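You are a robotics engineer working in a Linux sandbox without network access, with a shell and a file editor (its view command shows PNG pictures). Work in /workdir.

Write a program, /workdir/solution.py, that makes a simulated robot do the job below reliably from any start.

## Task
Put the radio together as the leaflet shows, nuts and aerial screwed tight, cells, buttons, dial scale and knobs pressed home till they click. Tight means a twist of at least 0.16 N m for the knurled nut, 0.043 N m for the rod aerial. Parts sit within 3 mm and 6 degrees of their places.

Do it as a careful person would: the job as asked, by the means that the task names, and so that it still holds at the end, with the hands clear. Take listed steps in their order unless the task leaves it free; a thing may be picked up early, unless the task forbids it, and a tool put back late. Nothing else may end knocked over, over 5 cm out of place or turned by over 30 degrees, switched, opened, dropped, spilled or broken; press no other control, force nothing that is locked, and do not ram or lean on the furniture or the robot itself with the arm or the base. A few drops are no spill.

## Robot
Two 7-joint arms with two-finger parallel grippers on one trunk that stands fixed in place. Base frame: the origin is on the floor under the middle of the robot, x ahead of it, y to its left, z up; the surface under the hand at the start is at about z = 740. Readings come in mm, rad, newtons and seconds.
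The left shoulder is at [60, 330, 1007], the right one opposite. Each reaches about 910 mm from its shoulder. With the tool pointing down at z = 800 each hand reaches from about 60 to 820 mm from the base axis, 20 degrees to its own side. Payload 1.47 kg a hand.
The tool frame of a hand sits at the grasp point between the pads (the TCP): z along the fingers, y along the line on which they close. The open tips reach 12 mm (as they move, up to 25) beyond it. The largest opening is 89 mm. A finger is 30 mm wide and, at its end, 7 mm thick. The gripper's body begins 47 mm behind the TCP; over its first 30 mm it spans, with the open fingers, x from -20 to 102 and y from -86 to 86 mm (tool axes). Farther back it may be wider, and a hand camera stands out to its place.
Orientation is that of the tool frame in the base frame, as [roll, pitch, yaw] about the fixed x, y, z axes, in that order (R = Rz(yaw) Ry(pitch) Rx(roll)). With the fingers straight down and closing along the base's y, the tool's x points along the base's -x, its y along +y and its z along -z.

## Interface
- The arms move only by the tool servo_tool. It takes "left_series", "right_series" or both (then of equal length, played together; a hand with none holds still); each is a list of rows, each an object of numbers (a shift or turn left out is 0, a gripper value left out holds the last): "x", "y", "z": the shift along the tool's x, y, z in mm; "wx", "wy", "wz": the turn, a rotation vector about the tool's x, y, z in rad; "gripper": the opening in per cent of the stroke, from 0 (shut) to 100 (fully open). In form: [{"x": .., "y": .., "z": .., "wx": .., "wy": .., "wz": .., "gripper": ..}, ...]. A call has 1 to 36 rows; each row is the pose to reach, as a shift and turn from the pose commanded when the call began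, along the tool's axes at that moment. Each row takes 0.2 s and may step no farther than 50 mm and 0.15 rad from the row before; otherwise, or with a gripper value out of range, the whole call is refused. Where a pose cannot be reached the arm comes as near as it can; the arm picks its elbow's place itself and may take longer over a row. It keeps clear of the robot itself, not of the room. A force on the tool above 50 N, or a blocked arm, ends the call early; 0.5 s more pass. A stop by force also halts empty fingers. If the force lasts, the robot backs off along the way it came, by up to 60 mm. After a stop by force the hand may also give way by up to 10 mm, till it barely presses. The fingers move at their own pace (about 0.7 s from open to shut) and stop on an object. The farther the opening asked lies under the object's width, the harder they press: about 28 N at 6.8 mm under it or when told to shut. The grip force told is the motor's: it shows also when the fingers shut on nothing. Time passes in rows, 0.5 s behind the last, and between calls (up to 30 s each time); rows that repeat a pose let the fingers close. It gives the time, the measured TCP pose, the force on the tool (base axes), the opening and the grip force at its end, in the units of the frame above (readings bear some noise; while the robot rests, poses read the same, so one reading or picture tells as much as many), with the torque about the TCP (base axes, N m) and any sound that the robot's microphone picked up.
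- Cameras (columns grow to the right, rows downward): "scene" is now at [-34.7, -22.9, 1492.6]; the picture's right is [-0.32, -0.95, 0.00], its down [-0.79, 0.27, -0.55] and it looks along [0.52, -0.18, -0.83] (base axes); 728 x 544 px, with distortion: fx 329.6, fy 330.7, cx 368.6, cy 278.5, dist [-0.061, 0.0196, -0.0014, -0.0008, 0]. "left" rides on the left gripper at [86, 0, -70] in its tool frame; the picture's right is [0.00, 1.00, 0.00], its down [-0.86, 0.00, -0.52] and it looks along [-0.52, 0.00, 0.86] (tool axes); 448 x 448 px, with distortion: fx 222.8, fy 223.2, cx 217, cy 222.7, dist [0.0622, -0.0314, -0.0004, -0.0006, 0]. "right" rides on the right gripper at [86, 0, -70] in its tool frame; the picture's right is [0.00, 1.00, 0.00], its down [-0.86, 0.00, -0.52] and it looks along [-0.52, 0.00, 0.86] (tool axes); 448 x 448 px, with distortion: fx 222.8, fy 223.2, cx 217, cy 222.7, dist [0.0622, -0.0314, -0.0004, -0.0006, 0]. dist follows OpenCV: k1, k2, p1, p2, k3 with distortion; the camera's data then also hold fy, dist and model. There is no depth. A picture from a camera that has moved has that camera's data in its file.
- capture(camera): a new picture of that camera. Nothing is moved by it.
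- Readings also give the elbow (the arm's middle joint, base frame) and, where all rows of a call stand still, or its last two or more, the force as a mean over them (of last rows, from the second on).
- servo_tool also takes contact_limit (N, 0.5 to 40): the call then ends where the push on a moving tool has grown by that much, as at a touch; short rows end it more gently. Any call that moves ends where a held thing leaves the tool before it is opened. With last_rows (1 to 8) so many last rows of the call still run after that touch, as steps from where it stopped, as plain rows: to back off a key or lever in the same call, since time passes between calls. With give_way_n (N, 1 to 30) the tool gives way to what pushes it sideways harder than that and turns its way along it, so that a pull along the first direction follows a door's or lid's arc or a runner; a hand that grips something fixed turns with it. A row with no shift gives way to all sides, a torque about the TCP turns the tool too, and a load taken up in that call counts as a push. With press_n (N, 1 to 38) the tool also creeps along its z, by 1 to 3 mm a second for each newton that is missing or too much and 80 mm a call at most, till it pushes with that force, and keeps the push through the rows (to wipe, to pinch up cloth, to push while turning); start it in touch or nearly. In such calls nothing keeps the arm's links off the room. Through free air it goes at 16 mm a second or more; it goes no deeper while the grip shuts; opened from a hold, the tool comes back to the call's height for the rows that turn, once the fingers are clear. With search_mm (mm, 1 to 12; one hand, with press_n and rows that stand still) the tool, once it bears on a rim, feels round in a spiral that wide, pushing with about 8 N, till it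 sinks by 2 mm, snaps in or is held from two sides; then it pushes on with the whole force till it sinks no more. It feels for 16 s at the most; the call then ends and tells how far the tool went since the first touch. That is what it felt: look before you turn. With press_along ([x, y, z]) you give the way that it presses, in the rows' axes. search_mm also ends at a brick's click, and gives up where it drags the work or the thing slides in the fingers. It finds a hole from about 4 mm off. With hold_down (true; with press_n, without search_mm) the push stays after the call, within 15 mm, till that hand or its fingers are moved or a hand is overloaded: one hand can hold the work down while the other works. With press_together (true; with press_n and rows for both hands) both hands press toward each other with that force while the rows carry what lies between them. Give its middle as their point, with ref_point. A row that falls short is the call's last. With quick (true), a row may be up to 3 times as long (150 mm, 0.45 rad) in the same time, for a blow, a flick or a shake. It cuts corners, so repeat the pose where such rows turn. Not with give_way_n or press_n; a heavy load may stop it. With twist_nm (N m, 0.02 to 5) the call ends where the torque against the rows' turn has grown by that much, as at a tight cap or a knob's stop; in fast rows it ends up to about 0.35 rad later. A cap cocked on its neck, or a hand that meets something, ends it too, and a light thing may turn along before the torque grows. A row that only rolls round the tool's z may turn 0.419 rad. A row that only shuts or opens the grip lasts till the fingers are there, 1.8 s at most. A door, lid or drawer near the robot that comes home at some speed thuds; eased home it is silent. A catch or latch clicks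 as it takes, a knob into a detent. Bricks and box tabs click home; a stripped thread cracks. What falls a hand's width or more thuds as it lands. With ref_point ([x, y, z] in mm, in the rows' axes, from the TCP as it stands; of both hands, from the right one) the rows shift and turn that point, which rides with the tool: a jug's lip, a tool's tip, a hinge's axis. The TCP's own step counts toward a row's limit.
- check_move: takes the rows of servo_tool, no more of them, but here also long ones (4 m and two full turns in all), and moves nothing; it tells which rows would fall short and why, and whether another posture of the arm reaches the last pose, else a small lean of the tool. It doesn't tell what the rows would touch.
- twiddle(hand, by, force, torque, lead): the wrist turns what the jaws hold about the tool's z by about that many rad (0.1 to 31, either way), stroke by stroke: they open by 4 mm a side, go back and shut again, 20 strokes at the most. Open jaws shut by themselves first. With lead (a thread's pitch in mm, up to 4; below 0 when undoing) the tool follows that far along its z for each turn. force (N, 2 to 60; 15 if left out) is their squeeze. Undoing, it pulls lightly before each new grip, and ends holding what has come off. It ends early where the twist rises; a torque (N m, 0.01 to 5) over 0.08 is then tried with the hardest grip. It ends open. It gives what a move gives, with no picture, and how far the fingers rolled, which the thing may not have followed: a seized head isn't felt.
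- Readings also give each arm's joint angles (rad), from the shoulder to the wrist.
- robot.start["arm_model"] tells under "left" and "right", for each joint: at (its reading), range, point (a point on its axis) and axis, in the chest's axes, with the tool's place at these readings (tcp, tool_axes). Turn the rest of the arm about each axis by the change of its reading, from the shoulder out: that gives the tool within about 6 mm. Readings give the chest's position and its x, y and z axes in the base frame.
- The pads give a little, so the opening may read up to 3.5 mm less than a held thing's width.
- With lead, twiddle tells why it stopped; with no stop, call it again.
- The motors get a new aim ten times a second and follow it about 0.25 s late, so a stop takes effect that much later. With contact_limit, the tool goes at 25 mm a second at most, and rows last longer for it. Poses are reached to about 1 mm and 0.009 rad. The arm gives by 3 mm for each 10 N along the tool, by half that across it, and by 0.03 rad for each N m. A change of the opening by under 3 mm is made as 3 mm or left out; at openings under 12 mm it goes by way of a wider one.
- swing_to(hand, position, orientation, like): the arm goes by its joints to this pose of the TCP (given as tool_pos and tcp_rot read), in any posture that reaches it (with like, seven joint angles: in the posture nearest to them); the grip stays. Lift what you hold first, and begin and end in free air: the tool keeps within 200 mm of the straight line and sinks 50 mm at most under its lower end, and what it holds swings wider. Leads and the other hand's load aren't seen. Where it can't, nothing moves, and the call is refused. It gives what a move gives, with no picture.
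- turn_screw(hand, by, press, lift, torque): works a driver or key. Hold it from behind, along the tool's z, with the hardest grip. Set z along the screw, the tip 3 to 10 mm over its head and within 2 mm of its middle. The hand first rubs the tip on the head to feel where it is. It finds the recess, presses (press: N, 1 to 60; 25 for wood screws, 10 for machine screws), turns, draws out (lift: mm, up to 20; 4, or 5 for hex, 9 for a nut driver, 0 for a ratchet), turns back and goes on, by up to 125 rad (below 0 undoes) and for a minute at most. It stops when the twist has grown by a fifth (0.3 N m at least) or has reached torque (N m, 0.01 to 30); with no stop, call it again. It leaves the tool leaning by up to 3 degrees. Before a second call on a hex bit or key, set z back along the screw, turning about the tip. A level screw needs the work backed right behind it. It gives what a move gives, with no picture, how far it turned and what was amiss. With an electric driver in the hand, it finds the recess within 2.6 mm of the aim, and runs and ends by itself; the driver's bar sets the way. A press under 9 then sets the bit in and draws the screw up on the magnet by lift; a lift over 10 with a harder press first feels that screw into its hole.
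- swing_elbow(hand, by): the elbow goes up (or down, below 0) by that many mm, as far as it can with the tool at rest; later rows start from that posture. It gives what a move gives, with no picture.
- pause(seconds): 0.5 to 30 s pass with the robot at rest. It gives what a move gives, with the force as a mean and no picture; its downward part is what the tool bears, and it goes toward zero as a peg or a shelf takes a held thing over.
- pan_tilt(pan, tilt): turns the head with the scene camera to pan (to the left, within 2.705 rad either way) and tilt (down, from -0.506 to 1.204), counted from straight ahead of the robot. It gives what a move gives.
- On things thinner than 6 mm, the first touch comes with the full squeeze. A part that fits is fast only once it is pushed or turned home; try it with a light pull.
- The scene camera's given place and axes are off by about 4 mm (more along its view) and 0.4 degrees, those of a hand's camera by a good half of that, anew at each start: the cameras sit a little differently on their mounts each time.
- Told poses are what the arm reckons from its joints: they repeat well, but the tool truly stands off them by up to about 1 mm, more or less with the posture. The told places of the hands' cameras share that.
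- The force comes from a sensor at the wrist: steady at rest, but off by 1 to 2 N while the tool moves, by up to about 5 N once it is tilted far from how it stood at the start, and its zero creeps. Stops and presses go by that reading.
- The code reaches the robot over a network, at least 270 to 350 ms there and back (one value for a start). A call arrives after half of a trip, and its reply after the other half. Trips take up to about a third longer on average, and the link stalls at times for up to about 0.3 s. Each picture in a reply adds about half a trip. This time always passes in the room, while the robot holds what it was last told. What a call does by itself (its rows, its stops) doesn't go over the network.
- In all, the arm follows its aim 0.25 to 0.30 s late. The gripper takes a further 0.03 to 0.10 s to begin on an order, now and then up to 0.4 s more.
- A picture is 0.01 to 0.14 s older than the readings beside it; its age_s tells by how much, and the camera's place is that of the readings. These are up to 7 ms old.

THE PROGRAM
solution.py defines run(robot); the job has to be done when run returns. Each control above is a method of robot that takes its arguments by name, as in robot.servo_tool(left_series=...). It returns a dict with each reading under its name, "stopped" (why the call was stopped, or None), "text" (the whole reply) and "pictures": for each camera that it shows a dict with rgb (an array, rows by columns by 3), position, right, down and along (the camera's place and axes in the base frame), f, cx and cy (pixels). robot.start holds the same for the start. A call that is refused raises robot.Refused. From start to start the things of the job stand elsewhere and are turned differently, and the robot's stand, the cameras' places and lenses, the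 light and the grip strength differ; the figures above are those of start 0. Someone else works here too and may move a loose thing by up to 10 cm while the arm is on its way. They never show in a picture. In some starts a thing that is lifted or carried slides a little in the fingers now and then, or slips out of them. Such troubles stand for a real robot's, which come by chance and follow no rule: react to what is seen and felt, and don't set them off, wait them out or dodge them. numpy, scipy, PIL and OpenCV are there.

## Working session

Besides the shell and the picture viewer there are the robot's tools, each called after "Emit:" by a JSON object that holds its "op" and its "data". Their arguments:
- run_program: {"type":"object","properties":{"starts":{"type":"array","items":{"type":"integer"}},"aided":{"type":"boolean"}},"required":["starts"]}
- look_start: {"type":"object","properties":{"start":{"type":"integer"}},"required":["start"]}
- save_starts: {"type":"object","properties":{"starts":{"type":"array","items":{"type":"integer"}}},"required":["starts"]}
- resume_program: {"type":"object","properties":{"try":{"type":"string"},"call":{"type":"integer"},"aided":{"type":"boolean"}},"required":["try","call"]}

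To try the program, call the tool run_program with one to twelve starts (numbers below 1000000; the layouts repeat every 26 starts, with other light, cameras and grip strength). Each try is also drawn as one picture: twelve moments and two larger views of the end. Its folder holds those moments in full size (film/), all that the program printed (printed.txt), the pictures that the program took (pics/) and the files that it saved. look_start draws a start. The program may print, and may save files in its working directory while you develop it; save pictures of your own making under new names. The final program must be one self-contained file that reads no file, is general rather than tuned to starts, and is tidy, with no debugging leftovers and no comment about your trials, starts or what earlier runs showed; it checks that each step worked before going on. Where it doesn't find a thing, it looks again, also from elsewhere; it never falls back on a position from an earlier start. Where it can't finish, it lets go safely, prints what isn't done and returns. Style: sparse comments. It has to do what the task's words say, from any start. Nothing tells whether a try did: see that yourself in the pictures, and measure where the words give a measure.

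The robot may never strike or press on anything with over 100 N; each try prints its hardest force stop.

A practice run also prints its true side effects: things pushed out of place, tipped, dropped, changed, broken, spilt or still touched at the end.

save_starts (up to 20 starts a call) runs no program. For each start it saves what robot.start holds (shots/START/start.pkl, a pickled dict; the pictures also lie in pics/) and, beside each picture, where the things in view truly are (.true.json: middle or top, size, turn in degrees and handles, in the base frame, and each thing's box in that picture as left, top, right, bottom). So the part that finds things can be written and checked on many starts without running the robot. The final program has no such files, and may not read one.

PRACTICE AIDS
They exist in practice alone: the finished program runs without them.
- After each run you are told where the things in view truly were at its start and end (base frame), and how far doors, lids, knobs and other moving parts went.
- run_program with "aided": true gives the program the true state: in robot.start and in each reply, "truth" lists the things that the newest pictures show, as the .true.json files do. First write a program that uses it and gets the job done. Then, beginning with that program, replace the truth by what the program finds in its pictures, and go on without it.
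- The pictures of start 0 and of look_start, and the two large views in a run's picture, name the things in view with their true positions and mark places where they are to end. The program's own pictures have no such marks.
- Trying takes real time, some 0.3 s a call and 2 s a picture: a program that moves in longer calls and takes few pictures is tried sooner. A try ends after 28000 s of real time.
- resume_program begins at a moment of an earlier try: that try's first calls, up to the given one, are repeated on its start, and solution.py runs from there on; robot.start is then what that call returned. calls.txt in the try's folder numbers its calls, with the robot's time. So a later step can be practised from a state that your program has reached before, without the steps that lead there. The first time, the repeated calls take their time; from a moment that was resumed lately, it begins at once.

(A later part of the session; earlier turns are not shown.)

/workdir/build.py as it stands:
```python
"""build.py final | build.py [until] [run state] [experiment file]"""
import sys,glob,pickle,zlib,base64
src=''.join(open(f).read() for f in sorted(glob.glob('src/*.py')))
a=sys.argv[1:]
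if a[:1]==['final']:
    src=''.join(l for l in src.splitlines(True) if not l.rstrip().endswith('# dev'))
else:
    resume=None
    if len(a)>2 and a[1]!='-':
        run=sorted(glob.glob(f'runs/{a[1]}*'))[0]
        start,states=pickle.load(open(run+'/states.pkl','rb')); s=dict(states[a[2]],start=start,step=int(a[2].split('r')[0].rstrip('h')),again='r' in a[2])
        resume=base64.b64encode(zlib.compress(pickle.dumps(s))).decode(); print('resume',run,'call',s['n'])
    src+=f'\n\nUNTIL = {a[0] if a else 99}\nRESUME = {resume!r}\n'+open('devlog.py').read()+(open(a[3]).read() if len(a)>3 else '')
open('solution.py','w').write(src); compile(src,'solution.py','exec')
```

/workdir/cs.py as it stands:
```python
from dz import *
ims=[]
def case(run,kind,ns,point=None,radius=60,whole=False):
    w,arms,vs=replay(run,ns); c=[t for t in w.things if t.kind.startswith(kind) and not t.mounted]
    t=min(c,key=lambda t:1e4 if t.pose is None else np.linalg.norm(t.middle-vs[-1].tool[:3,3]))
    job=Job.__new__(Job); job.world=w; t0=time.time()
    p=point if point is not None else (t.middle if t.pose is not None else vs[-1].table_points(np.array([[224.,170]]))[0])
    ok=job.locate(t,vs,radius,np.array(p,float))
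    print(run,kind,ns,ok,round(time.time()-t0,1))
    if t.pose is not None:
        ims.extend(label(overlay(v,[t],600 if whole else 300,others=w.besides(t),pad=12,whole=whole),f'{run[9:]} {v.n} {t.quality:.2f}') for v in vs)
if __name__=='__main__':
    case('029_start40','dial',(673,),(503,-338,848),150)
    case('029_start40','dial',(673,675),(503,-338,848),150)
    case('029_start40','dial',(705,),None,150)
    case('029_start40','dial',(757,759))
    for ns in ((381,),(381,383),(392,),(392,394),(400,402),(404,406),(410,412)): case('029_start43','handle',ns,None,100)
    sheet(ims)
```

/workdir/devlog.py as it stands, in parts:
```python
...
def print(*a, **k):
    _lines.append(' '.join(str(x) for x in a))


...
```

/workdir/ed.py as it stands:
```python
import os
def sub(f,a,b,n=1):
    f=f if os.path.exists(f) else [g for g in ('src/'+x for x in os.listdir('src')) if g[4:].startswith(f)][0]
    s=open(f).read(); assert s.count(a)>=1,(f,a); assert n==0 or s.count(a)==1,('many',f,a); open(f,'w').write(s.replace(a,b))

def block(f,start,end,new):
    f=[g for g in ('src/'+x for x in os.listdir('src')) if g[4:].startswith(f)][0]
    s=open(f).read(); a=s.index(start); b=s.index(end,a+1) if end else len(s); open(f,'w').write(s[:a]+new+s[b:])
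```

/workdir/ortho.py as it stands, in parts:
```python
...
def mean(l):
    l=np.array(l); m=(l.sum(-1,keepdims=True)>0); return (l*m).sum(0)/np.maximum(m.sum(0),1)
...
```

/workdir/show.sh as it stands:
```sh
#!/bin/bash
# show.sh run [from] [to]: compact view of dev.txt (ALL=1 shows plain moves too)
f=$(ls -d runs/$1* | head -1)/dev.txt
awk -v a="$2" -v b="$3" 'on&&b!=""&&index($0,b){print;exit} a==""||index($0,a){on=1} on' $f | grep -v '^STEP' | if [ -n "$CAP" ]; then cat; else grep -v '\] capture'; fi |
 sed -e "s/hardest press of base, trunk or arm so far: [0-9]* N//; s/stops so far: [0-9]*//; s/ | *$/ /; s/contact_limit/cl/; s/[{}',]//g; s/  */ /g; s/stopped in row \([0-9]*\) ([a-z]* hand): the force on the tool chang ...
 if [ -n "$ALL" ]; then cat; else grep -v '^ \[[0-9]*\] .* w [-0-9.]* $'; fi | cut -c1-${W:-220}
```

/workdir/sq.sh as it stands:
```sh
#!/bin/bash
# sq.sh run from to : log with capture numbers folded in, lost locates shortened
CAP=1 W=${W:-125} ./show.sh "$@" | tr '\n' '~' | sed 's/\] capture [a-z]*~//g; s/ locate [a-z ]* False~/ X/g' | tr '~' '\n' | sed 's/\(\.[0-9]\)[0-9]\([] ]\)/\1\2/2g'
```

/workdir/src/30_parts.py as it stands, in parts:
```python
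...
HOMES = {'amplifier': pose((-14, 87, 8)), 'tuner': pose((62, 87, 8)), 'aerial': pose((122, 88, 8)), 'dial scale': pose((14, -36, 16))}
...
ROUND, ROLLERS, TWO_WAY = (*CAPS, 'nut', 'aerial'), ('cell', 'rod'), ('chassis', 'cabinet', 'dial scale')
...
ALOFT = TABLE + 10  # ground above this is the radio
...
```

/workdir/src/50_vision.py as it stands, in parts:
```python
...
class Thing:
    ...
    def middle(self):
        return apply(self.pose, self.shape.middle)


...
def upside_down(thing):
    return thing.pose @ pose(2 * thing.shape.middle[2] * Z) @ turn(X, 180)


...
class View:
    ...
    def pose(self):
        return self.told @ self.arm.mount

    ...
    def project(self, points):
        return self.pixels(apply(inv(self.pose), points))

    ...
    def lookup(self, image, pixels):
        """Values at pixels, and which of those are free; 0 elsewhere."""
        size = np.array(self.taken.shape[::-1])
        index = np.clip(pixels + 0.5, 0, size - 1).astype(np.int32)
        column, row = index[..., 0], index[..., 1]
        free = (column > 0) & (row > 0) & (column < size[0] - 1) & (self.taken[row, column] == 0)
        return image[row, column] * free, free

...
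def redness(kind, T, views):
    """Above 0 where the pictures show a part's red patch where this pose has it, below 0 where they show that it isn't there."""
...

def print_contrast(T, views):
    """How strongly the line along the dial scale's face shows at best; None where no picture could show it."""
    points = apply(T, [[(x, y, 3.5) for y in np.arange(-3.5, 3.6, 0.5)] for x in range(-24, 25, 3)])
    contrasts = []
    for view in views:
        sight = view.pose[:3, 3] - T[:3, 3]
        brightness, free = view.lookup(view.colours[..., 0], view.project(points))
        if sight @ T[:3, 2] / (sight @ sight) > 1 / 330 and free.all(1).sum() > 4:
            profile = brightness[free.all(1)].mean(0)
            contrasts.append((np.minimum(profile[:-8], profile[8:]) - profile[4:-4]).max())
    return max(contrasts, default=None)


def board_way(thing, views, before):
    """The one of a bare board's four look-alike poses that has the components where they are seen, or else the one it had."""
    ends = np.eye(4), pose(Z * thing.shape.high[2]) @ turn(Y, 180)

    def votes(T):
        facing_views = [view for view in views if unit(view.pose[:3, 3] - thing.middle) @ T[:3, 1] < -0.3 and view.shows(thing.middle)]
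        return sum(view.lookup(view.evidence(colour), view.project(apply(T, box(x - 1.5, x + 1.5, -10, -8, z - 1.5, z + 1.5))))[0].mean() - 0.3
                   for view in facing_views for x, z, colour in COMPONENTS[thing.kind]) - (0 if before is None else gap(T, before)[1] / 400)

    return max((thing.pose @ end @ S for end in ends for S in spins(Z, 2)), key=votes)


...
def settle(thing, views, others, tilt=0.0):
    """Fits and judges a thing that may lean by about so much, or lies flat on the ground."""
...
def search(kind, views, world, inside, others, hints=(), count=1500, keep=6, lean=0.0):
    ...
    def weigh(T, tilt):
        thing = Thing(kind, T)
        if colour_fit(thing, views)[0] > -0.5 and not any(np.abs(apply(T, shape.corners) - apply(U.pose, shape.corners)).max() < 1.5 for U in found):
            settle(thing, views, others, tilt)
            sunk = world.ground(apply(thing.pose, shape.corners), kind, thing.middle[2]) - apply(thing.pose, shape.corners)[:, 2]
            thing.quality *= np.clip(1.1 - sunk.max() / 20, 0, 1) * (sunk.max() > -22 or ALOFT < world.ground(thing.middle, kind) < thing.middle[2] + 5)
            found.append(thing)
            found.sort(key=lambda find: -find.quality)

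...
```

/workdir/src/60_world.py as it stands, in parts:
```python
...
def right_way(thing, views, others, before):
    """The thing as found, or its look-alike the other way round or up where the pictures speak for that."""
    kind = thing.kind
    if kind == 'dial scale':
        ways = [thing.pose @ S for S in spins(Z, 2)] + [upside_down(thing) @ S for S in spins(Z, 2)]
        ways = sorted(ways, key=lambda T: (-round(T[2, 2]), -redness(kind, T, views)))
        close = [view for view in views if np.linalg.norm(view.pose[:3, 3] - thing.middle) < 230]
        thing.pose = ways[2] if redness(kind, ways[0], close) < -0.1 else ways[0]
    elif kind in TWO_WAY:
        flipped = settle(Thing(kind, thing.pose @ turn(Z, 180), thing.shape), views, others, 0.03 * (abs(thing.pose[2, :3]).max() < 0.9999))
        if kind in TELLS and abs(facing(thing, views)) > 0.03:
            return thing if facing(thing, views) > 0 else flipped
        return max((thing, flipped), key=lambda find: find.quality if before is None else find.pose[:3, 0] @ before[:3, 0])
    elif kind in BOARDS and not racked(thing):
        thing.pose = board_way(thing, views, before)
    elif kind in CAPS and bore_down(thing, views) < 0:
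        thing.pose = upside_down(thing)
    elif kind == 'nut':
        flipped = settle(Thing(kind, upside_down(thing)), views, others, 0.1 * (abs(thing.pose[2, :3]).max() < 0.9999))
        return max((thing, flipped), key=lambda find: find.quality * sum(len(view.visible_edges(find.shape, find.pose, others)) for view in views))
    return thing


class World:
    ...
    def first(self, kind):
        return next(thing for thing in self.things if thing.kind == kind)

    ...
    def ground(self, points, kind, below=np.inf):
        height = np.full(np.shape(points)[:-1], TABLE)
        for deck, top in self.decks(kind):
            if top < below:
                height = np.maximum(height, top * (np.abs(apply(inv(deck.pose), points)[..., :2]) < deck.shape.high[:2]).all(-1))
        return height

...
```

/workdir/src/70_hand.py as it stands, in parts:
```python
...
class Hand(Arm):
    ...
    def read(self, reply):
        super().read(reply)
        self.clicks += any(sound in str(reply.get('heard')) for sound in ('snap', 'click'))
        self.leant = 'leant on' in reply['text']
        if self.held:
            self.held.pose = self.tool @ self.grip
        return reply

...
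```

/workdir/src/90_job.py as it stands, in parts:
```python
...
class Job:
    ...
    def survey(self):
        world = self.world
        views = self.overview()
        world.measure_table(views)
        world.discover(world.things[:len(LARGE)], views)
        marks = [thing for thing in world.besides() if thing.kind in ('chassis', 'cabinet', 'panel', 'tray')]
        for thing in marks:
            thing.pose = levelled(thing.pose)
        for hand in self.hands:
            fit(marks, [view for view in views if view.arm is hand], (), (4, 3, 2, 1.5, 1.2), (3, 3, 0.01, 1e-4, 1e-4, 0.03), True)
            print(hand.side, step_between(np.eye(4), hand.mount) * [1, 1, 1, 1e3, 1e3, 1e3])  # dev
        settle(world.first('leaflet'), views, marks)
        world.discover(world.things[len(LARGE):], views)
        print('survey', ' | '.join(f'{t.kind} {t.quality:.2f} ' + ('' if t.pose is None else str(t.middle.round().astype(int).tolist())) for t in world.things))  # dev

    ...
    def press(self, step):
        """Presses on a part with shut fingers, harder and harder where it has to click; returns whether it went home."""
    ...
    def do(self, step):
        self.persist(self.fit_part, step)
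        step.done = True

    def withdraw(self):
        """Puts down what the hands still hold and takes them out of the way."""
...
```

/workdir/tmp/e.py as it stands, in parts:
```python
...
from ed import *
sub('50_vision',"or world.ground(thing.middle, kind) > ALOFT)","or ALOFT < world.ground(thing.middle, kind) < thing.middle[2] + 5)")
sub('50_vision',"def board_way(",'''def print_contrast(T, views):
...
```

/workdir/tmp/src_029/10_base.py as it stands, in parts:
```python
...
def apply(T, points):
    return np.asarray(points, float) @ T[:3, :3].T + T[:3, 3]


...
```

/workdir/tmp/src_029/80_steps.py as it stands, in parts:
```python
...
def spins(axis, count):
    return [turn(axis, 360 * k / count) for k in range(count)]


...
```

```bash
cd /workdir && python3 - <<'E'
from ed import *
block('50_vision',"def print_contrast","def board_way",'''def blank_side(T, views):
    """Whether the pictures are sharp enough for the line along the dial scale's face, and do not show it."""
    points, contrasts = apply(T, [[(x, y, 3.5) for y in np.arange(-3.5, 3.6, 0.5)] for x in range(-24, 25, 3)]), []
    for view in views:
        sight = view.pose[:3, 3] - T[:3, 3]
        brightness, free = view.lookup(view.colours[..., 0], view.project(points))
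        if sight @ T[:3, 2] / (sight @ sight) > 1 / 330 and free.all(1).sum() > 4:
            profile = brightness[free.all(1)].mean(0)
            contrasts.append((np.minimum(profile[:-8], profile[8:]) - profile[4:-4]).max())
    return max(contrasts, default=1) < 0.05


''')
block('60_world',"        ways = [thing.pose @ S for S in spins(Z, 2)] + [upside","    elif kind in TWO_WAY","""        up = thing if thing.pose[2, 2] > 0 else settle(Thing(kind, upside_down(thing)), views, others, 0.05 * (thing.pose[2, 2] > -0.9999) + 1e-3)
        if blank_side(up.pose, views):
            thing.pose = upside_down(thing) if up is thing else thing.pose
        else:
            thing.pose = max((up.pose @ S for S in spins(Z, 2)), key=lambda T: redness(kind, T, views))
""")
sub('90_job',"""        print('survey',""","""        for kind, home in HOMES.items():
            if world.first(kind).pose is None:
                world.first(kind).pose = world.first('tray').pose @ home
        print('survey',""")
E
python3 cs.py | grep -v "^029"; W=150 ./sq.sh 028_start23 "[1232]" "[1345]" | head -60
```

```text
  locate dial scale True 0.78 [ 502.57 -338.24  851.57] moved [-0.43 -0.24  3.57] tilt 17.4 BARE
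  locate dial scale True 0.77 [ 502.87 -338.27  851.81] moved [-0.13 -0.27  3.81] tilt 9.2 BARE
  locate dial scale False
  locate dial scale True 0.91 [ 503.27 -338.34  852.54] moved [ 6.19 -5.11 12.48] tilt 0.0 BARE
  locate handle True 0.43 [ 352.26 -395.3   851.13] moved [ -3.78 -27.94  -5.56] tilt 65.6 BARE
  locate handle True 0.53 [ 352.78 -395.39  852.18] moved [ -3.27 -28.02  -4.51] tilt 66.9 BARE
  locate handle True 0.35 [ 352.36 -390.98  851.77] moved [ 0.46  0.64 -4.06] tilt 90.0 BARE
  locate handle True 0.45 [ 352.55 -395.27  852.17] moved [ 0.65 -3.64 -3.66] tilt 65.2 BARE
  locate handle True 0.49 [ 350.62 -396.4   853.82] moved [-2.34 -2.51 -1.1 ] tilt 65.7 BARE
  locate handle True 0.43 [ 350.5  -397.44  852.7 ] moved [-7.94  1.54 -0.82] tilt 66.2 BARE
  locate handle True 0.52 [ 351.99 -408.66  788.92] moved [ -6.46  -9.69 -64.6 ] tilt 80.2 
  locate handle True 0.54 [ 350.78 -398.77  852.03] moved [-0.47 -2.11 -2.95] tilt 66.1 BARE
 [1232 locate dial scale True 0.84 [583.9 -41.2 758.3] moved [0.0 1.3 -0.8] tilt 0.0 
 DROP dial scale
dial scale: test drop
 [1242 locate dial scale True 0.69 [599.0 -15.4 749.9] moved [-0.1 1.2 -8.1] tilt 0.0 
 [1246 [1250 locate dial scale True 0.81 [600.1 -15.2 749.9] moved [1.1 0.2 0.] tilt 180.0 
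 [1257 [1259 locate dial scale True 0.88 [596.6 -15.8 749.9] moved [-3.4 -0.6 0.] tilt 180.0 
 [1261] 2121.4 servo l 6 cl: 5 [597.0 -15.6 779.3] F [-0.8 0.1 1.5] w 36.0 | | TOUCH 6
 [1262] 2122.8 servo l 2 cl: 5 [597.2 -15.8 779.3] F [-0.7 0.0 1.1] w 36.0 | | TOUCH 2
dial scale: the fingers met something over the dial scale
 [1269 locate dial scale True 0.7 [598.83 -16.2 749.9] moved [2.1 -0.3 -8.1] tilt 0.0 
 [1272 [1276 locate dial scale True 0.82 [599.9 -15.4 749.9] moved [1.1 0.7 0.] tilt 180.0 
 [1282 [1284 locate dial scale True 0.88 [596.6 -15.7 749.9] moved [-3.2 -0.2 0.] tilt 180.0 
 [1286] 2165.4 servo l 6 cl: 5 [597.2 -15.8 778.8] F [-0.5 -0.3 1.3] w 36.0 | | TOUCH 6
 [1287] 2166.9 servo l 2 cl: 5 [597.2 -15.7 778.9] F [-0.8 -0.1 1.4] w 36.0 | | TOUCH 2
dial scale: the fingers met something over the dial scale
 [1294 locate dial scale True 0.83 [599.5 -15.3 750.9] moved [2.8 0.3 -7.1] tilt 1.7 
 [1297 [1301 locate dial scale True 0.81 [600.1 -15.2 749.9] moved [0.5 0.1 -1.] tilt 180.0 
 [1308 [1312 locate dial scale True 0.86 [599.2 -14.9 749.9] moved [-0.9 0.3 0.] tilt 180.0 
 [1316 [1318 locate dial scale True 0.87 [596.6 -15.9 749.9] moved [-2.5 -1.0 0.] tilt 180.0 
 [1320] 2225.3 servo l 6 cl: 5 [597.1 -15.9 779.0] F [-0.9 -0.2 1.5] w 36.0 | | TOUCH 6
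 [1321] 2226.6 servo l 2 cl: 5 [597.3 -15.8 779.0] F [-0.9 -0.2 1.5] w 36.0 | | TOUCH 2
dial scale: the fingers met something over the dial scale
 [1328 locate dial scale True 0.7 [599. -15.9 749.9] moved [2.37 0.0 -8.1] tilt 0.0 
 [1331 [1335 locate dial scale True 0.84 [599.9 -15.3 749.9] moved [0.9 0.5 0.] tilt 180.0 
 [1341 [1343 locate dial scale True 0.88 [596.6 -15.9 749.9] moved [-3.2 -0.5 0.] tilt 180.0 
 [1345] 2269.1 servo l 6 cl: 5 [599.5 -24.4 779.3] F [-0.3 -0.2 1.5] w 36.0 | | TOUCH 6
```

```bash
cd /workdir && python3 - <<'E'
from ed import *
sub('50_vision',"""            thing.quality *= np.clip(1.1 - sunk.max() / 20, 0, 1) * (sunk.max() > -22 or ALOFT < world.ground(thing.middle, kind) < thing.middle[2] + 5)""",
"""            top = world.ground(thing.middle, kind)
            thing.quality *= np.clip(1.1 - sunk.max() / 20, 0, 1) * (thing.middle[2] > top - 5 if top > ALOFT else sunk.max() > -22)""")
E
cat > tmp/x.py <<'E'


def experiment(job):
    h = job.right; h.read(LOG._r.start); h.aim = h.tool
    print(job.press(job.steps[16]))
    for step in job.steps[17:]:
        job.do(step)
    job.withdraw()
E
python3 build.py 99 029_start51 17 tmp/x.py
```

```text
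resume runs/029_start51 call 645
```

Emit:
{"op": "resume_program", "data": {"try": "029_start51", "call": 638}}

```text
start 51: the program ran to its end; ended at 1709 s after 104 calls; force stops 0; side effects: none; picture: runs/031_start51/film.png
truly, at the start (base frame, mm): radio chassis middle [542.0, -290.0, 796.0], turned 98.0 degrees; transformer middle [551.0, 18.0, 759.0], turned 142.0 degrees; square speaker middle [832.0, 93.0, 750.0], turned -45.0 degrees; amplifier board middle [654.0, -13.0, 783.0], turned -90.0 degrees; tuner board middle [655.0, -89.0, 778.0], turned -90.0 degrees; ferrite rod middle [403.0, -251.0, 746.0], turned -41.0 degrees; radio cabinet middle [756.0, -553.0, 784.0], turned 33.0 degrees; control panel middle [466.0, -598.0, 750.0], turned 125.0 degrees; carrying handle middle [638.0, -348.0, 758.0], turned -87.0 degrees; radio cell middle [724.0, -214.0, 753.0], turned 147.0 degrees; radio cell middle [392.0, 81.0, 753.0], turned 58.0 degrees; radio cell middle [476.0, -4.0, 761.0], turned -63.0 degrees; knurled nut middle [491.0, 126.0, 750.0], turned 96.0 degrees; knurled nut middle [376.0, -330.0, 746.0], turned -69.0 degrees; red band button middle [370.0, -68.0, 746.0], turned 100.0 degrees; yellow band button middle [728.0, 121.0, 746.0], turned 160.0 degrees
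truly, at the end (base frame, mm): radio chassis middle [531.0, -301.0, 796.0], turned 96.0 degrees; transformer middle [534.0, -343.0, 762.0], turned 96.0 degrees; square speaker middle [560.0, -337.0, 780.0], turned 96.0 degrees; amplifier board middle [535.0, -263.0, 786.0], turned 96.0 degrees; tuner board middle [559.0, -258.0, 781.0], turned 96.0 degrees; radio cabinet middle [531.0, -301.0, 790.0], turned 96.0 degrees; control panel middle [532.0, -301.0, 839.0], turned 96.0 degrees; carrying handle middle [531.0, -301.0, 856.0], turned -84.0 degrees; radio cell middle [511.0, -357.0, 764.0], turned 96.0 degrees; radio cell middle [501.0, -251.0, 764.0], turned 96.0 degrees; radio cell middle [506.0, -304.0, 764.0], turned 96.0 degrees; knurled nut middle [524.0, -227.0, 848.0], turned -157.0 degrees; knurled nut middle [539.0, -376.0, 848.0], turned -81.0 degrees; red band button middle [508.0, -357.0, 845.0], turned 63.0 degrees; yellow band button middle [505.0, -332.0, 845.0], turned 83.0 degrees; blue band button middle [503.0, -306.0, 845.0], turned 93.0 degrees
3 done;  ; real 499 cpu 8 MB 146 calls 749 in calls 490
```

```bash
cd /workdir && W=170 ./sq.sh 031_start51
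```

```text
 [648] 1402.8 servo r 6 cl: 4 [569.6 -296.6 877.7] F [-0.2 -0.7 0.9] w 0.0 TOUCH 6
 [649] 1404.2 servo r 1 cl: 4 [569.8 -296.5 877.8] F [-0.3 -0.5 0.3] w 0.0 TOUCH 1
 pressing from 1.4181227011627016
 pressed 16 1.3181227011627925 [2.5 -0.9 14.5]
 pressed 23 1.3181227011627925 [2.4 -0.7 22.6]
 pressed 30 1.5181227011627243 [3.2 -1.3 30.3]
 pressed 38 1.5181227011627243 [3.7 -0.1 38.2]
False
=== 17 volume knob at call 654
 [659 [663 locate volume knob True 0.66 [529.9 207.4 747.9] moved [0.9 -0.6 0.] tilt 0.0 
 [671 load kept 0.33 [-0.0 0.0 -0.0 0.1 0.0 0.]
 radio searched 0.49
 radio 0.49 [-6.8 -0.6 -0.2 7.4]
 [674 load kept 0.36 [-0.0 0.0 -0.0 0.2 0.0 0.]
 radio 0.61 [-0.0 -0.2 0.1 1.0]
 at entry 0 0 [0.5 0.09 0.7 -3.6 -2.2 -1.6]
 down -0.9 [0.06 0.4 -0.9 -1.6 -2.2 -1.6] [-0.1 -0.3 -0.5]
 [682] 1458.6 servo r 6 cl: 4 [568.2 -356.8 880.5] F [0.2 -0.4 1.2] w 0.0 TOUCH 6
 [683] 1460.1 servo r 1 cl: 4 [568.4 -356.9 880.6] F [-0.3 -0.4 0.5] w 0.0 TOUCH 1
 pressing from 1.5038909581304551
 [684] 1461.6 servo r 3 press_n: 16 [567.3 -356.9 879.1] F [2.6 -0.3 13.2] w 0.0 heard: snap
 pressed 16 0.0038909581304551466 [2.6 -0.3 13.2]
=== 18 tuning knob at call 685
 [690 [692 locate tuning knob True 0.67 [460.5 -434.4 748.] moved [-0.4 -0.3 0.] tilt 0.0 
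 [700 load kept 0.42 [-0.3 -0.0 -0.2 -0.1 0.1 0.]
 radio 0.65 [0.7 -0.0 -0.1 0.4]
 [705 load kept 0.44 [-0.0 -0.0 -0.0 -0.2 0.1 -0.]
 radio 0.66 [0.0 0.1 -0.1 -0.8]
 at entry 0 0 [0.25 0.6 -0.3 -1.5 1.0 -1.5]
 down -0.9 [0.09 0.3 -0.9 -1.5 1.0 -1.5] [-0.2 -0.4 2.3]
 [715] 1516.3 servo r 6 cl: 4 [558.6 -237.6 880.5] F [0.0 -0.3 0.6] w 0.0 TOUCH 6
 [716] 1517.7 servo r 1 cl: 4 [559.0 -237.5 880.5] F [-0.4 -0.4 0.4] w 0.0 TOUCH 1
 pressing from 1.5224006508520915
 pressed 16 1.1224006508521143 [0.7 -0.9 14.7]
 [718] 1520.7 servo r 3 press_n: 23 [557.9 -237.8 879.1] F [4.2 0.0 20.2] w 0.0 heard: snap
 pressed 23 0.12240065085211427 [4.2 0. 20.2]
=== 19 aerial at call 719
 [723 [725 locate aerial True 0.56 [657.2 -149.8 802.3] moved [-0.6 -0.7 0.] tilt 0.0 
 [733 load kept 0.31 [-0.1 -0.1 -0.1 -1.0 0.1 -0.0]
 radio searched 0.73
 radio 0.73 [-4.2 -1.3 0.5 19.5]
 [736 load kept 0.42 [-0.2 -0.0 -0.2 0.7 0.3 -0.0]
 radio 0.75 [0.1 -0.1 -0.0 0.1]
 at entry 0 0 [-0.22 -0.3 -0.2 -0.3 3.3 0.2]
 [738] 1552.7 servo r 4 cl: 5 [497.8 -259.8 918.7] F [0.2 -0.2 -0.1] w 8.8 TOUCH 4
 down -0.7 [0.25 0.1 -0.6 -0.3 2.3 0.2] [0.2 -0.2 -0.1]
 [739] 1621.8 twidd r by: 30 lead: 0.8 torque: 0.043 [497.7 -261.1 915.2] F [0.0 -0.3 -0.1] w 14.4 fingers rolled: 21.468 | strokes: 8
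 [740] 1693.0 twidd r by: 30 lead: 0.8 torque: 0.043 [498.6 -260.2 912.7] F [0.1 -0.6 -0.2] w 14.8 fingers rolled: 15.778 | strokes: 8 | stopped: the twist at the wrist r
 twist 0.08 37.2
```

```bash
cd /workdir && ALL=1 W=130 ./show.sh 031_start51 "[646]" "[656]";  ALL=1 W=130 ./show.sh 031_start51 "[681]" "[687]"; ALL=1 W=130 ./show.sh 031_start51 "[714]" "[721]"; ALL=1 W=130 ./show.sh 031_start51 "[744]"; ALL=1 W=130 ./show.sh 029_start47 "=== 18" "=== 19" | tail -12
```

```text
 [646] 1399.4 servo r 1 g0 [566.3 -298.1 895.7] F [0.0 -0.5 0.1] w 0.0 
 [647] 1400.5 servo r 1 [569.4 -296.4 901.8] F [-0.6 -0.7 -0.1] w 0.0 
 [648] 1402.8 servo r 6 cl: 4 [569.6 -296.6 877.7] F [-0.2 -0.7 0.9] w 0.0 TOUCH 6
 [649] 1404.2 servo r 1 cl: 4 [569.8 -296.5 877.8] F [-0.3 -0.5 0.3] w 0.0 TOUCH 1
 pressing from 1.4181227011627016
 [650] 1405.7 servo r 3 press_n: 16 [569.5 -296.6 877.7] F [2.5 -0.9 14.5] w 0.0 
 pressed 16 1.3181227011627925 [2.5 -0.9 14.5]
 [651] 1407.2 servo r 3 press_n: 23 [569.3 -296.6 877.7] F [2.4 -0.7 22.6] w 0.0 
 pressed 23 1.3181227011627925 [2.4 -0.7 22.6]
 [652] 1408.7 servo r 3 press_n: 30 [568.9 -296.4 877.9] F [3.2 -1.3 30.3] w 0.0 
 pressed 30 1.5181227011627243 [3.2 -1.3 30.3]
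 [653] 1410.1 servo r 3 press_n: 38 [568.6 -296.5 877.9] F [3.7 -0.1 38.2] w 0.0 
 pressed 38 1.5181227011627243 [3.7 -0.1 38.2]
 [654] 1411.4 servo r 2 [560.6 -296.8 877.5] F [3.3 0.1 7.5] w 0.0 
False
=== 17 volume knob at call 654
 [655] 1413.5 servo r 1 g40 [560.8 -296.9 877.7] F [-0.2 -0.4 1.8] w 40.0 
 [656] 1415.1 servo r 2 [557.5 -297.4 924.2] F [-0.4 -0.6 -0.1] w 40.0 
 [681] 1456.2 servo r 1 [567.8 -357.4 904.0] F [-0.2 -0.2 -0.3] w 0.0 
 [682] 1458.6 servo r 6 cl: 4 [568.2 -356.8 880.5] F [0.2 -0.4 1.2] w 0.0 TOUCH 6
 [683] 1460.1 servo r 1 cl: 4 [568.4 -356.9 880.6] F [-0.3 -0.4 0.5] w 0.0 TOUCH 1
 pressing from 1.5038909581304551
 [684] 1461.6 servo r 3 press_n: 16 [567.3 -356.9 879.1] F [2.6 -0.3 13.2] w 0.0 heard: snap
 pressed 16 0.0038909581304551466 [2.6 -0.3 13.2]
 [685] 1462.9 servo r 2 [562.9 -357.0 893.4] F [-0.1 -0.7 -0.8] w 0.0 
=== 18 tuning knob at call 685
 [686] 1464.5 servo r 1 g46 [564.1 -356.3 894.8] F [-0.2 -0.4 -0.1] w 45.6 
 [687] 1466.0 servo r 2 [564.8 -355.5 930.1] F [-0.3 -0.4 -0.4] w 45.6 
 [714] 1514.0 servo r 2 [558.1 -237.9 903.5] F [-0.3 -0.3 -0.1] w 0.0 
 [715] 1516.3 servo r 6 cl: 4 [558.6 -237.6 880.5] F [0.0 -0.3 0.6] w 0.0 TOUCH 6
 [716] 1517.7 servo r 1 cl: 4 [559.0 -237.5 880.5] F [-0.4 -0.4 0.4] w 0.0 TOUCH 1
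 pressing from 1.5224006508520915
 [717] 1519.2 servo r 3 press_n: 16 [558.2 -237.6 880.1] F [0.7 -0.9 14.7] w 0.0 
 pressed 16 1.1224006508521143 [0.7 -0.9 14.7]
 [718] 1520.7 servo r 3 press_n: 23 [557.9 -237.8 879.1] F [4.2 0.0 20.2] w 0.0 heard: snap
 pressed 23 0.12240065085211427 [4.2 0. 20.2]
 [719] 1522.0 servo r 2 [551.0 -238.4 887.3] F [0.0 -0.4 -0.6] w 0.0 
=== 19 aerial at call 719
 [720] 1523.6 servo r 1 g30 [551.3 -238.4 887.4] F [0.0 -0.5 -0.4] w 30.0 
 [721] 1525.1 servo r 2 [551.3 -238.6 930.5] F [0.1 -0.2 -0.6] w 30.0 
 [744] 1698.8 servo r 3 g0 [498.6 -260.2 912.7] F [0.2 -0.4 -0.3] w 8.8 
 [745] 1700.4 servo r 3 press_n: 9 [498.4 -260.2 912.6] F [-0.6 -1.1 10.3] w 8.8 
 twist 0.08 37.2
 [746] 1702.2 servo r 2 g14 [498.4 -260.2 912.6] F [0.2 -0.5 -0.3] w 13.6 
 [747] 1703.7 servo r 3 [495.3 -260.8 936.2] F [0.2 -0.5 -0.4] w 13.6 
 [748] 1705.5 servo r 3 [495.1 -260.5 1020.0] F [0.2 -0.6 -0.4] w 13.6 
 [749] 1708.4 swing r [330.7 -639.3 1060.0] F [0.0 -0.5 -0.3] w 13.6 
 [684] 1538.5 servo r 3 [442.8 -226.9 901.0] F [-1.4 -0.5 0.6] w 31.7 
 [685] 1540.0 servo r 1 g0 [442.7 -226.8 900.9] F [-1.7 -0.2 0.7] w 0.0 
 [686] 1541.2 servo r 1 [442.0 -230.5 904.4] F [-1.5 -0.3 0.6] w 0.0 
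 [687] 1543.6 servo r 6 cl: 4 [442.7 -230.2 880.7] F [-1.7 -0.5 1.4] w 0.0 TOUCH 6
 [688] 1545.0 servo r 1 cl: 4 [442.5 -230.0 880.7] F [-1.6 -0.3 1.2] w 0.0 TOUCH 1
 pressing from 1.1630985937473497
 [689] 1546.6 servo r 3 press_n: 18 [444.2 -229.1 880.3] F [-7.4 -0.4 19.3] w 0.0 
 pressed 18 0.7630985937472587 [-7.4 -0.4 19.3]
 [690] 1548.2 servo r 3 press_n: 28 [444.2 -229.3 879.1] F [-9.7 -2.1 27.0] w 0.0 heard: snap
 pressed 28 -0.43690140625267304 [-9.7 -2.1 27.]
 [691] 1549.3 servo r 1 [439.6 -231.2 890.0] F [-1.6 -0.3 0.5] w 0.0 
=== 19 aerial at call 691
```

```bash
cd /workdir && wc -l src/*.py && cat src/70_hand.py
```

```text
    71 src/10_base.py
    15 src/15_colour.py
   110 src/20_shape.py
   143 src/30_parts.py
   120 src/40_arm.py
   418 src/50_vision.py
   167 src/60_world.py
   254 src/70_hand.py
   120 src/80_steps.py
   593 src/90_job.py
  2011 total
# ---------------------------------------------------------------- hands

Hold = collections.namedtuple('Hold', 'cost hand tool part width opening')


def upward(tool):
    """The way out of a grip that is closest to straight up."""
    return unit(Z - tool[:3, 1] * tool[2, 1])


class Hand(Arm):
    """An arm that knows the table: it keeps clear of things, looks at them and carries them."""

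    def __init__(self, robot, side, world):
        self.world, self.held, self.grip, self.held_width, self.other = world, None, None, 0, None
        self.clicks, self.tare, self.askew = 0, np.zeros(3), False
        super().__init__(robot, side)
        self.park = tool_pose((300, 430, 1060), 20) if side == 'left' else tool_pose((330, -640, 1060), -30)

    def read(self, reply):
        super().read(reply)
        self.clicks += any(sound in str(reply.get('heard')) for sound in ('snap', 'click'))
        self.leant = 'leant on' in reply['text']
        if self.held:
            self.held.pose = self.tool @ self.grip
        return reply

    def solve(self, targets, near=None, slack=0.15):
        """As for an arm, without the postures in which the wrist or the forearm would meet something."""
        angles, strain = super().solve(targets, near, slack)
        _, axes, points = self.forward(angles)
        low = np.flatnonzero(np.isfinite(strain) & (points[:, 5, 2] < TABLE + 270))
        for back, aside in ((0, -20), (0, 20), (80, 0), (160, 0)) if len(low) else ():
            room = self.world.distances(points[low, 5] - axes[low, 4] * back + axes[low, 5] * aside, self.world.besides(self.held))
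            strain[low[room < 70 - 60 * slack]] = np.inf
        return angles, strain

    def body(self):
        return [Thing('hand', self.tool, shape) for shape in (fingers(round(max(self.width, 0))), WRIST)]

    def surroundings(self, *without):
        return self.world.besides(self.held, *without) + (self.other.body() if self.other.held else [])

    def clearance(self, poses, opening=None, ignore=(), limit=30.0):
        shapes = fingers(round(max(self.width, 0) if opening is None else opening)), WRIST
        points = [shape.face for shape in shapes] + [shape.corners for shape in shapes]
        if self.held and opening is None:
            points += [apply(self.grip, self.held.shape.face[:800]), apply(self.grip, self.held.shape.corners)]
        points, things = np.concatenate(points).astype(np.float32), self.surroundings(*ignore)
        for T in poses:
            if limit > -2:
                limit = self.world.clearance(apply(T, points), things, limit)
        return limit

    def check_load(self, reply):
        if self.held and (self.width < self.held_width - max(1.0, min(4, self.held_width / 2)) or 'left the' in str(reply['stopped'])):
            self.call('pause', seconds=0.8)
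            kind, self.held_width, self.askew = self.held.kind, self.width, self.width > 1
            self.held = self.held if self.askew else None
            raise Trouble(f'the {kind} has {"turned in" if self.askew else "slipped out of"} the {self.side} hand')

    def check(self, reply):
        """Whether a free move got to its end; raises where it met something or the load is gone."""
        self.check_load(reply)
        if reply['stopped'] and 'left the' not in reply['stopped']:
            raise Trouble(f'the {self.side} hand was stopped: {reply["stopped"]}')
        return not reply['stopped']

    def glide(self, *targets, step=30, opening=None):
        poses = [T for A, B in zip((self.aim, *targets), targets) for T in between(A, B, step, 0.12)]
        if not self.check(self.servo(poses, opening)):
            self.check(self.servo(between(self.aim, targets[-1], step, 0.12), opening))

    def approach(self, target, opening=None):
        """A straight move that feels its way where room gets short."""
        poses = [self.aim, *between(self.aim, target)]
        room = [self.clearance([T], opening, limit=7) for T in poses]
        tight = next((k for k, free in enumerate(room) if free < room[0] - 2), None)
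        if tight is None:
            return self.glide(target, step=35, opening=opening)
        print('  tight', np.round(room))  # dev
        self.glide(poses[tight - 1], opening=opening)
        if self.touch(target, 6) > 3:
            self.glide(poses[tight - 1])
            raise Trouble(f'the {self.side} hand met something on its way')

    def creep(self, target):
        """A short move, with the arm's lag made up for."""
        if gap(self.aim, target)[0] > 12:
            raise Trouble('the place has moved away under the hand')
        self.glide(target, step=3)
        miss = step_between(self.tool, target) * (1, 1, 0, 0, 0, 0)
        if np.linalg.norm(miss) > 0.55:
            self.glide(nudged(self.aim, 0.8 * miss))

    def open_to(self, opening):
        if abs(self.width - opening) > 1.5:
            self.servo([self.aim], opening)

    def posture(self, target):
        """Joint angles for a pose, near the present ones where that strains the arm no more than need be."""
        (fresh, fresh_strain), (near, near_strain) = self.solve(target, None, 0.28), self.solve(target, self.joints, 0.28)
        if np.isinf(min(fresh_strain[0], near_strain[0])):
            raise Trouble(f'the {self.side} hand cannot reach {target[:3, 3].round()}')
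        return near[0] if near_strain[0] < fresh_strain[0] + 0.5 else fresh[0]

    def raised(self, T, joints, height):
        """The pose lifted to a height and moved in or out as far as reach asks, with its joint angles."""
        if T[2, 3] >= height:
            return T, joints
        inward = (self.shoulder - T[:3, 3]) * (1, 1, 0)
        inward = unit(inward) * np.sign(np.linalg.norm(inward) - 450)
        poses = [shifted(T, Z * (height - T[2, 3]) + inward * d) for d in (0, 15, 30, 50, 80, 120)]
        angles, strain = self.solve(poses, joints)
        best = np.argmin(strain + 0.1 * np.arange(len(poses)))
        return poses[best], angles[best]

    def go(self, target):
        """Moves to a pose in free air, over whatever stands in the way."""
        goal = self.posture(target)
        if not self.other.held and np.linalg.norm(self.other.tool[:3, 3] - target[:3, 3]) < 500 and target is not self.park:
            self.other.rest()
        margin = min(12, self.clearance([self.tool, target]) - 1.5)
        if np.abs(goal - self.joints).max() < 0.5 and self.clearance(between(self.tool, target)) > margin:
            return self.approach(target)
        for height in range(870, 1100, 30):
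            (A, start), (B, end) = self.raised(self.tool, self.joints, height), self.raised(target, goal, height)
            angles = np.linspace(start, end, 3 + int(np.abs(end - start).max() * 5 + gap(A, B)[0] / 25))
            path = self.forward(angles)[0]
            if self.clearance(path) > 22 and self.clearance(between(self.tool, A, 15) + between(B, target, 15)) > margin:
                break
        if A is not self.tool:
            self.approach(A)
        half = len(path) // 2
        try:
            if np.linalg.norm(path[half, :3, 3] - (A + B)[:3, 3] / 2) > 110:
                self.check(self.swing(path[half], angles[half]))
                path = path[half:]
            self.check(self.swing(B, end))
        except Refusal:
            self.glide(*path[1:-1], B)
        if B is not target:
            self.approach(target)

    def rest(self):
        if gap(self.tool, self.park)[0] > 20:
            self.go(self.park)

    def look(self, target=None):
        if target is not None:
            self.go(target)
        view = View(self, self.robot.capture(camera=self.side)['pictures'][self.side])
        self.tool = view.tool
        if self.held:
            self.held.pose = self.tool @ self.grip
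        return view

    def viewpoints(self, point, distance, pitches, ignore):
        """Reachable poses with the point in the clear half of the picture, the handiest first, each with its line of sight."""
        poses = [tool_pose(point, a, p) @ pose(-MOUNT[:3, 3] - distance * unit(np.array([-0.38, 0, 1]))) for p in pitches for a in range(0, 360, 30)]
        angles, strain = self.solve(poses)
        cost = strain + 0.08 * np.abs(angles - self.joints).max(1)
        for k in np.argsort(cost)[:np.isfinite(cost).sum()]:
            eye = (poses[k] @ MOUNT)[:3, 3]
            blocked = any(thing.shape.hides(apply(inv(thing.pose), [point]), apply(inv(thing.pose), eye))[0] for thing in self.world.besides(*ignore))
            if not blocked and self.clearance([poses[k]]) > 15:
                yield poses[k], unit(eye - point)

    def look_round(self, point, distance, count, ignore, pitches=(0, 25, 50)):
        """Yields a growing list of pictures of a point, each from another side."""
        views, sights = [], []
        for _ in range(count):
            options = self.viewpoints(point, distance, pitches, ignore)
            target, sight = next(((T, s) for T, s in options if all(s @ other < 0.91 for other in sights)), (None, Z))
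            if target is not None or not views:
                views.append(self.look(target))
                sights.append(sight)
                yield views

    def best_hold(self, offers, near=None, suits=None, ignore=()):
        """The best of (cost, tool pose, part pose, width) that is in reach, has room for the fingers and has not failed twice, or None."""
        if not offers:
            return None
        angles, strain = self.solve([offer[1] for offer in offers])
        costs = strain + [cost + (self.world.doubt * RANDOM.random() if near is None else min(sum(gap(near, tool)), 40) / 16) for cost, tool, _, _ in offers]
        failed = np.array([sum(np.less(gap(offer[1], T), (8, 18)).all() for T in self.world.failures) for offer in offers])
        costs += np.where(failed < 2, 2.0 * failed, np.inf)
        best, least = None, np.inf
        for k in np.argsort(costs)[:200]:
            if costs[k] >= least:
                break
            _, tool, part, width = offers[k]
            if suits and not suits(inv(tool) @ part, width):
                continue
            for play in (18, 10, 6):
                opening = min(width + play, STROKE)
                way = [shifted(tool, upward(tool) * d) for d in (6, 18, 36, 60)]
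                room = self.clearance(way, opening, ignore, 2.5 * self.clearance([tool], opening, ignore, 1.2))
                cost = costs[k] + (18 - play) / 12 + (3 - room) / 2 + 8 * (room < 0.5)
                if room > -2 and cost < least and np.isfinite(self.solve(way[-1], angles[k])[1][0]):
                    best, least = Hold(cost, self, tool, part, width, opening), cost
                if room > 2.5:
                    break
        return best

    def touch(self, target, force, step=5.0):
        """Moves slowly in a straight line till a touch; returns how far short of the target it ended.

        A stop that leaves no force on the tool counts only once the hand gets no farther."""
        way, self.tare, short = unit(target[:3, 3] - self.aim[:3, 3]), self.force, np.inf
        while True:
            reply = self.servo(between(self.aim, target, step), contact_limit=force)
            self.check_load(reply)
            before, short = short, (target[:3, 3] - self.tool[:3, 3]) @ way
            if self.leant:
                return np.inf
            if not reply['stopped'] or short < 2.5 or short > before - 1.5 or (self.tare - self.force) @ way > 1.5:
                return short

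    def push_way(self):
        """The way to press for a plumb force, since the arm gives outward under load."""
        return unit(0.45 * unit((self.shoulder - self.aim[:3, 3]) * (1, 1, 0)) - Z)

    def bear_down(self, poses, force):
        return self.servo(poses, press_n=force, press_along=(self.push_way() @ self.aim[:3, :3]).tolist())

    def close_on(self, thing, hold):
        """Shuts the fingers, which centre and square the part between them."""
        self.servo([self.aim] * 2, 0)
        if not -3.5 < self.width - hold.width < 2.5:
            raise Trouble(f'the fingers found {self.width} mm, not the {thing.kind}')
        grip = inv(hold.tool) @ hold.part
        miss = step_between(np.eye(4), inv(self.tool) @ hold.tool) * (1, 0, 1, 0, 1, 0)
        self.held, self.grip, self.held_width = thing, nudged(np.eye(4), miss) @ grip, self.width
        thing.pose = self.tool @ self.grip

    def lift(self):
        """Lifts what the fingers have closed on, after a light pull where it might be fast to the radio."""
        start, up, thing = self.aim, upward(self.aim), self.held
        if self.world.ground(thing.middle, thing.kind) > ALOFT:
            self.glide(shifted(start, up * 4))
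            print('  pull', self.tare[2] - self.force[2])  # dev
            if self.tare[2] - self.force[2] > (3.7 if thing.kind in ('cabinet', 'panel') else 2.4):
                self.glide(start)
                self.let_go(self.width + 5)
                self.glide(shifted(start, up * 50))
                raise Stuck(f'the {thing.kind} is fast to the radio')
        self.glide(*(shifted(start, up * height) for height in (4, 12, 40)))

    def let_go(self, opening):
        self.held, self.askew = None, False
        self.servo([self.aim] * 2, opening)
```

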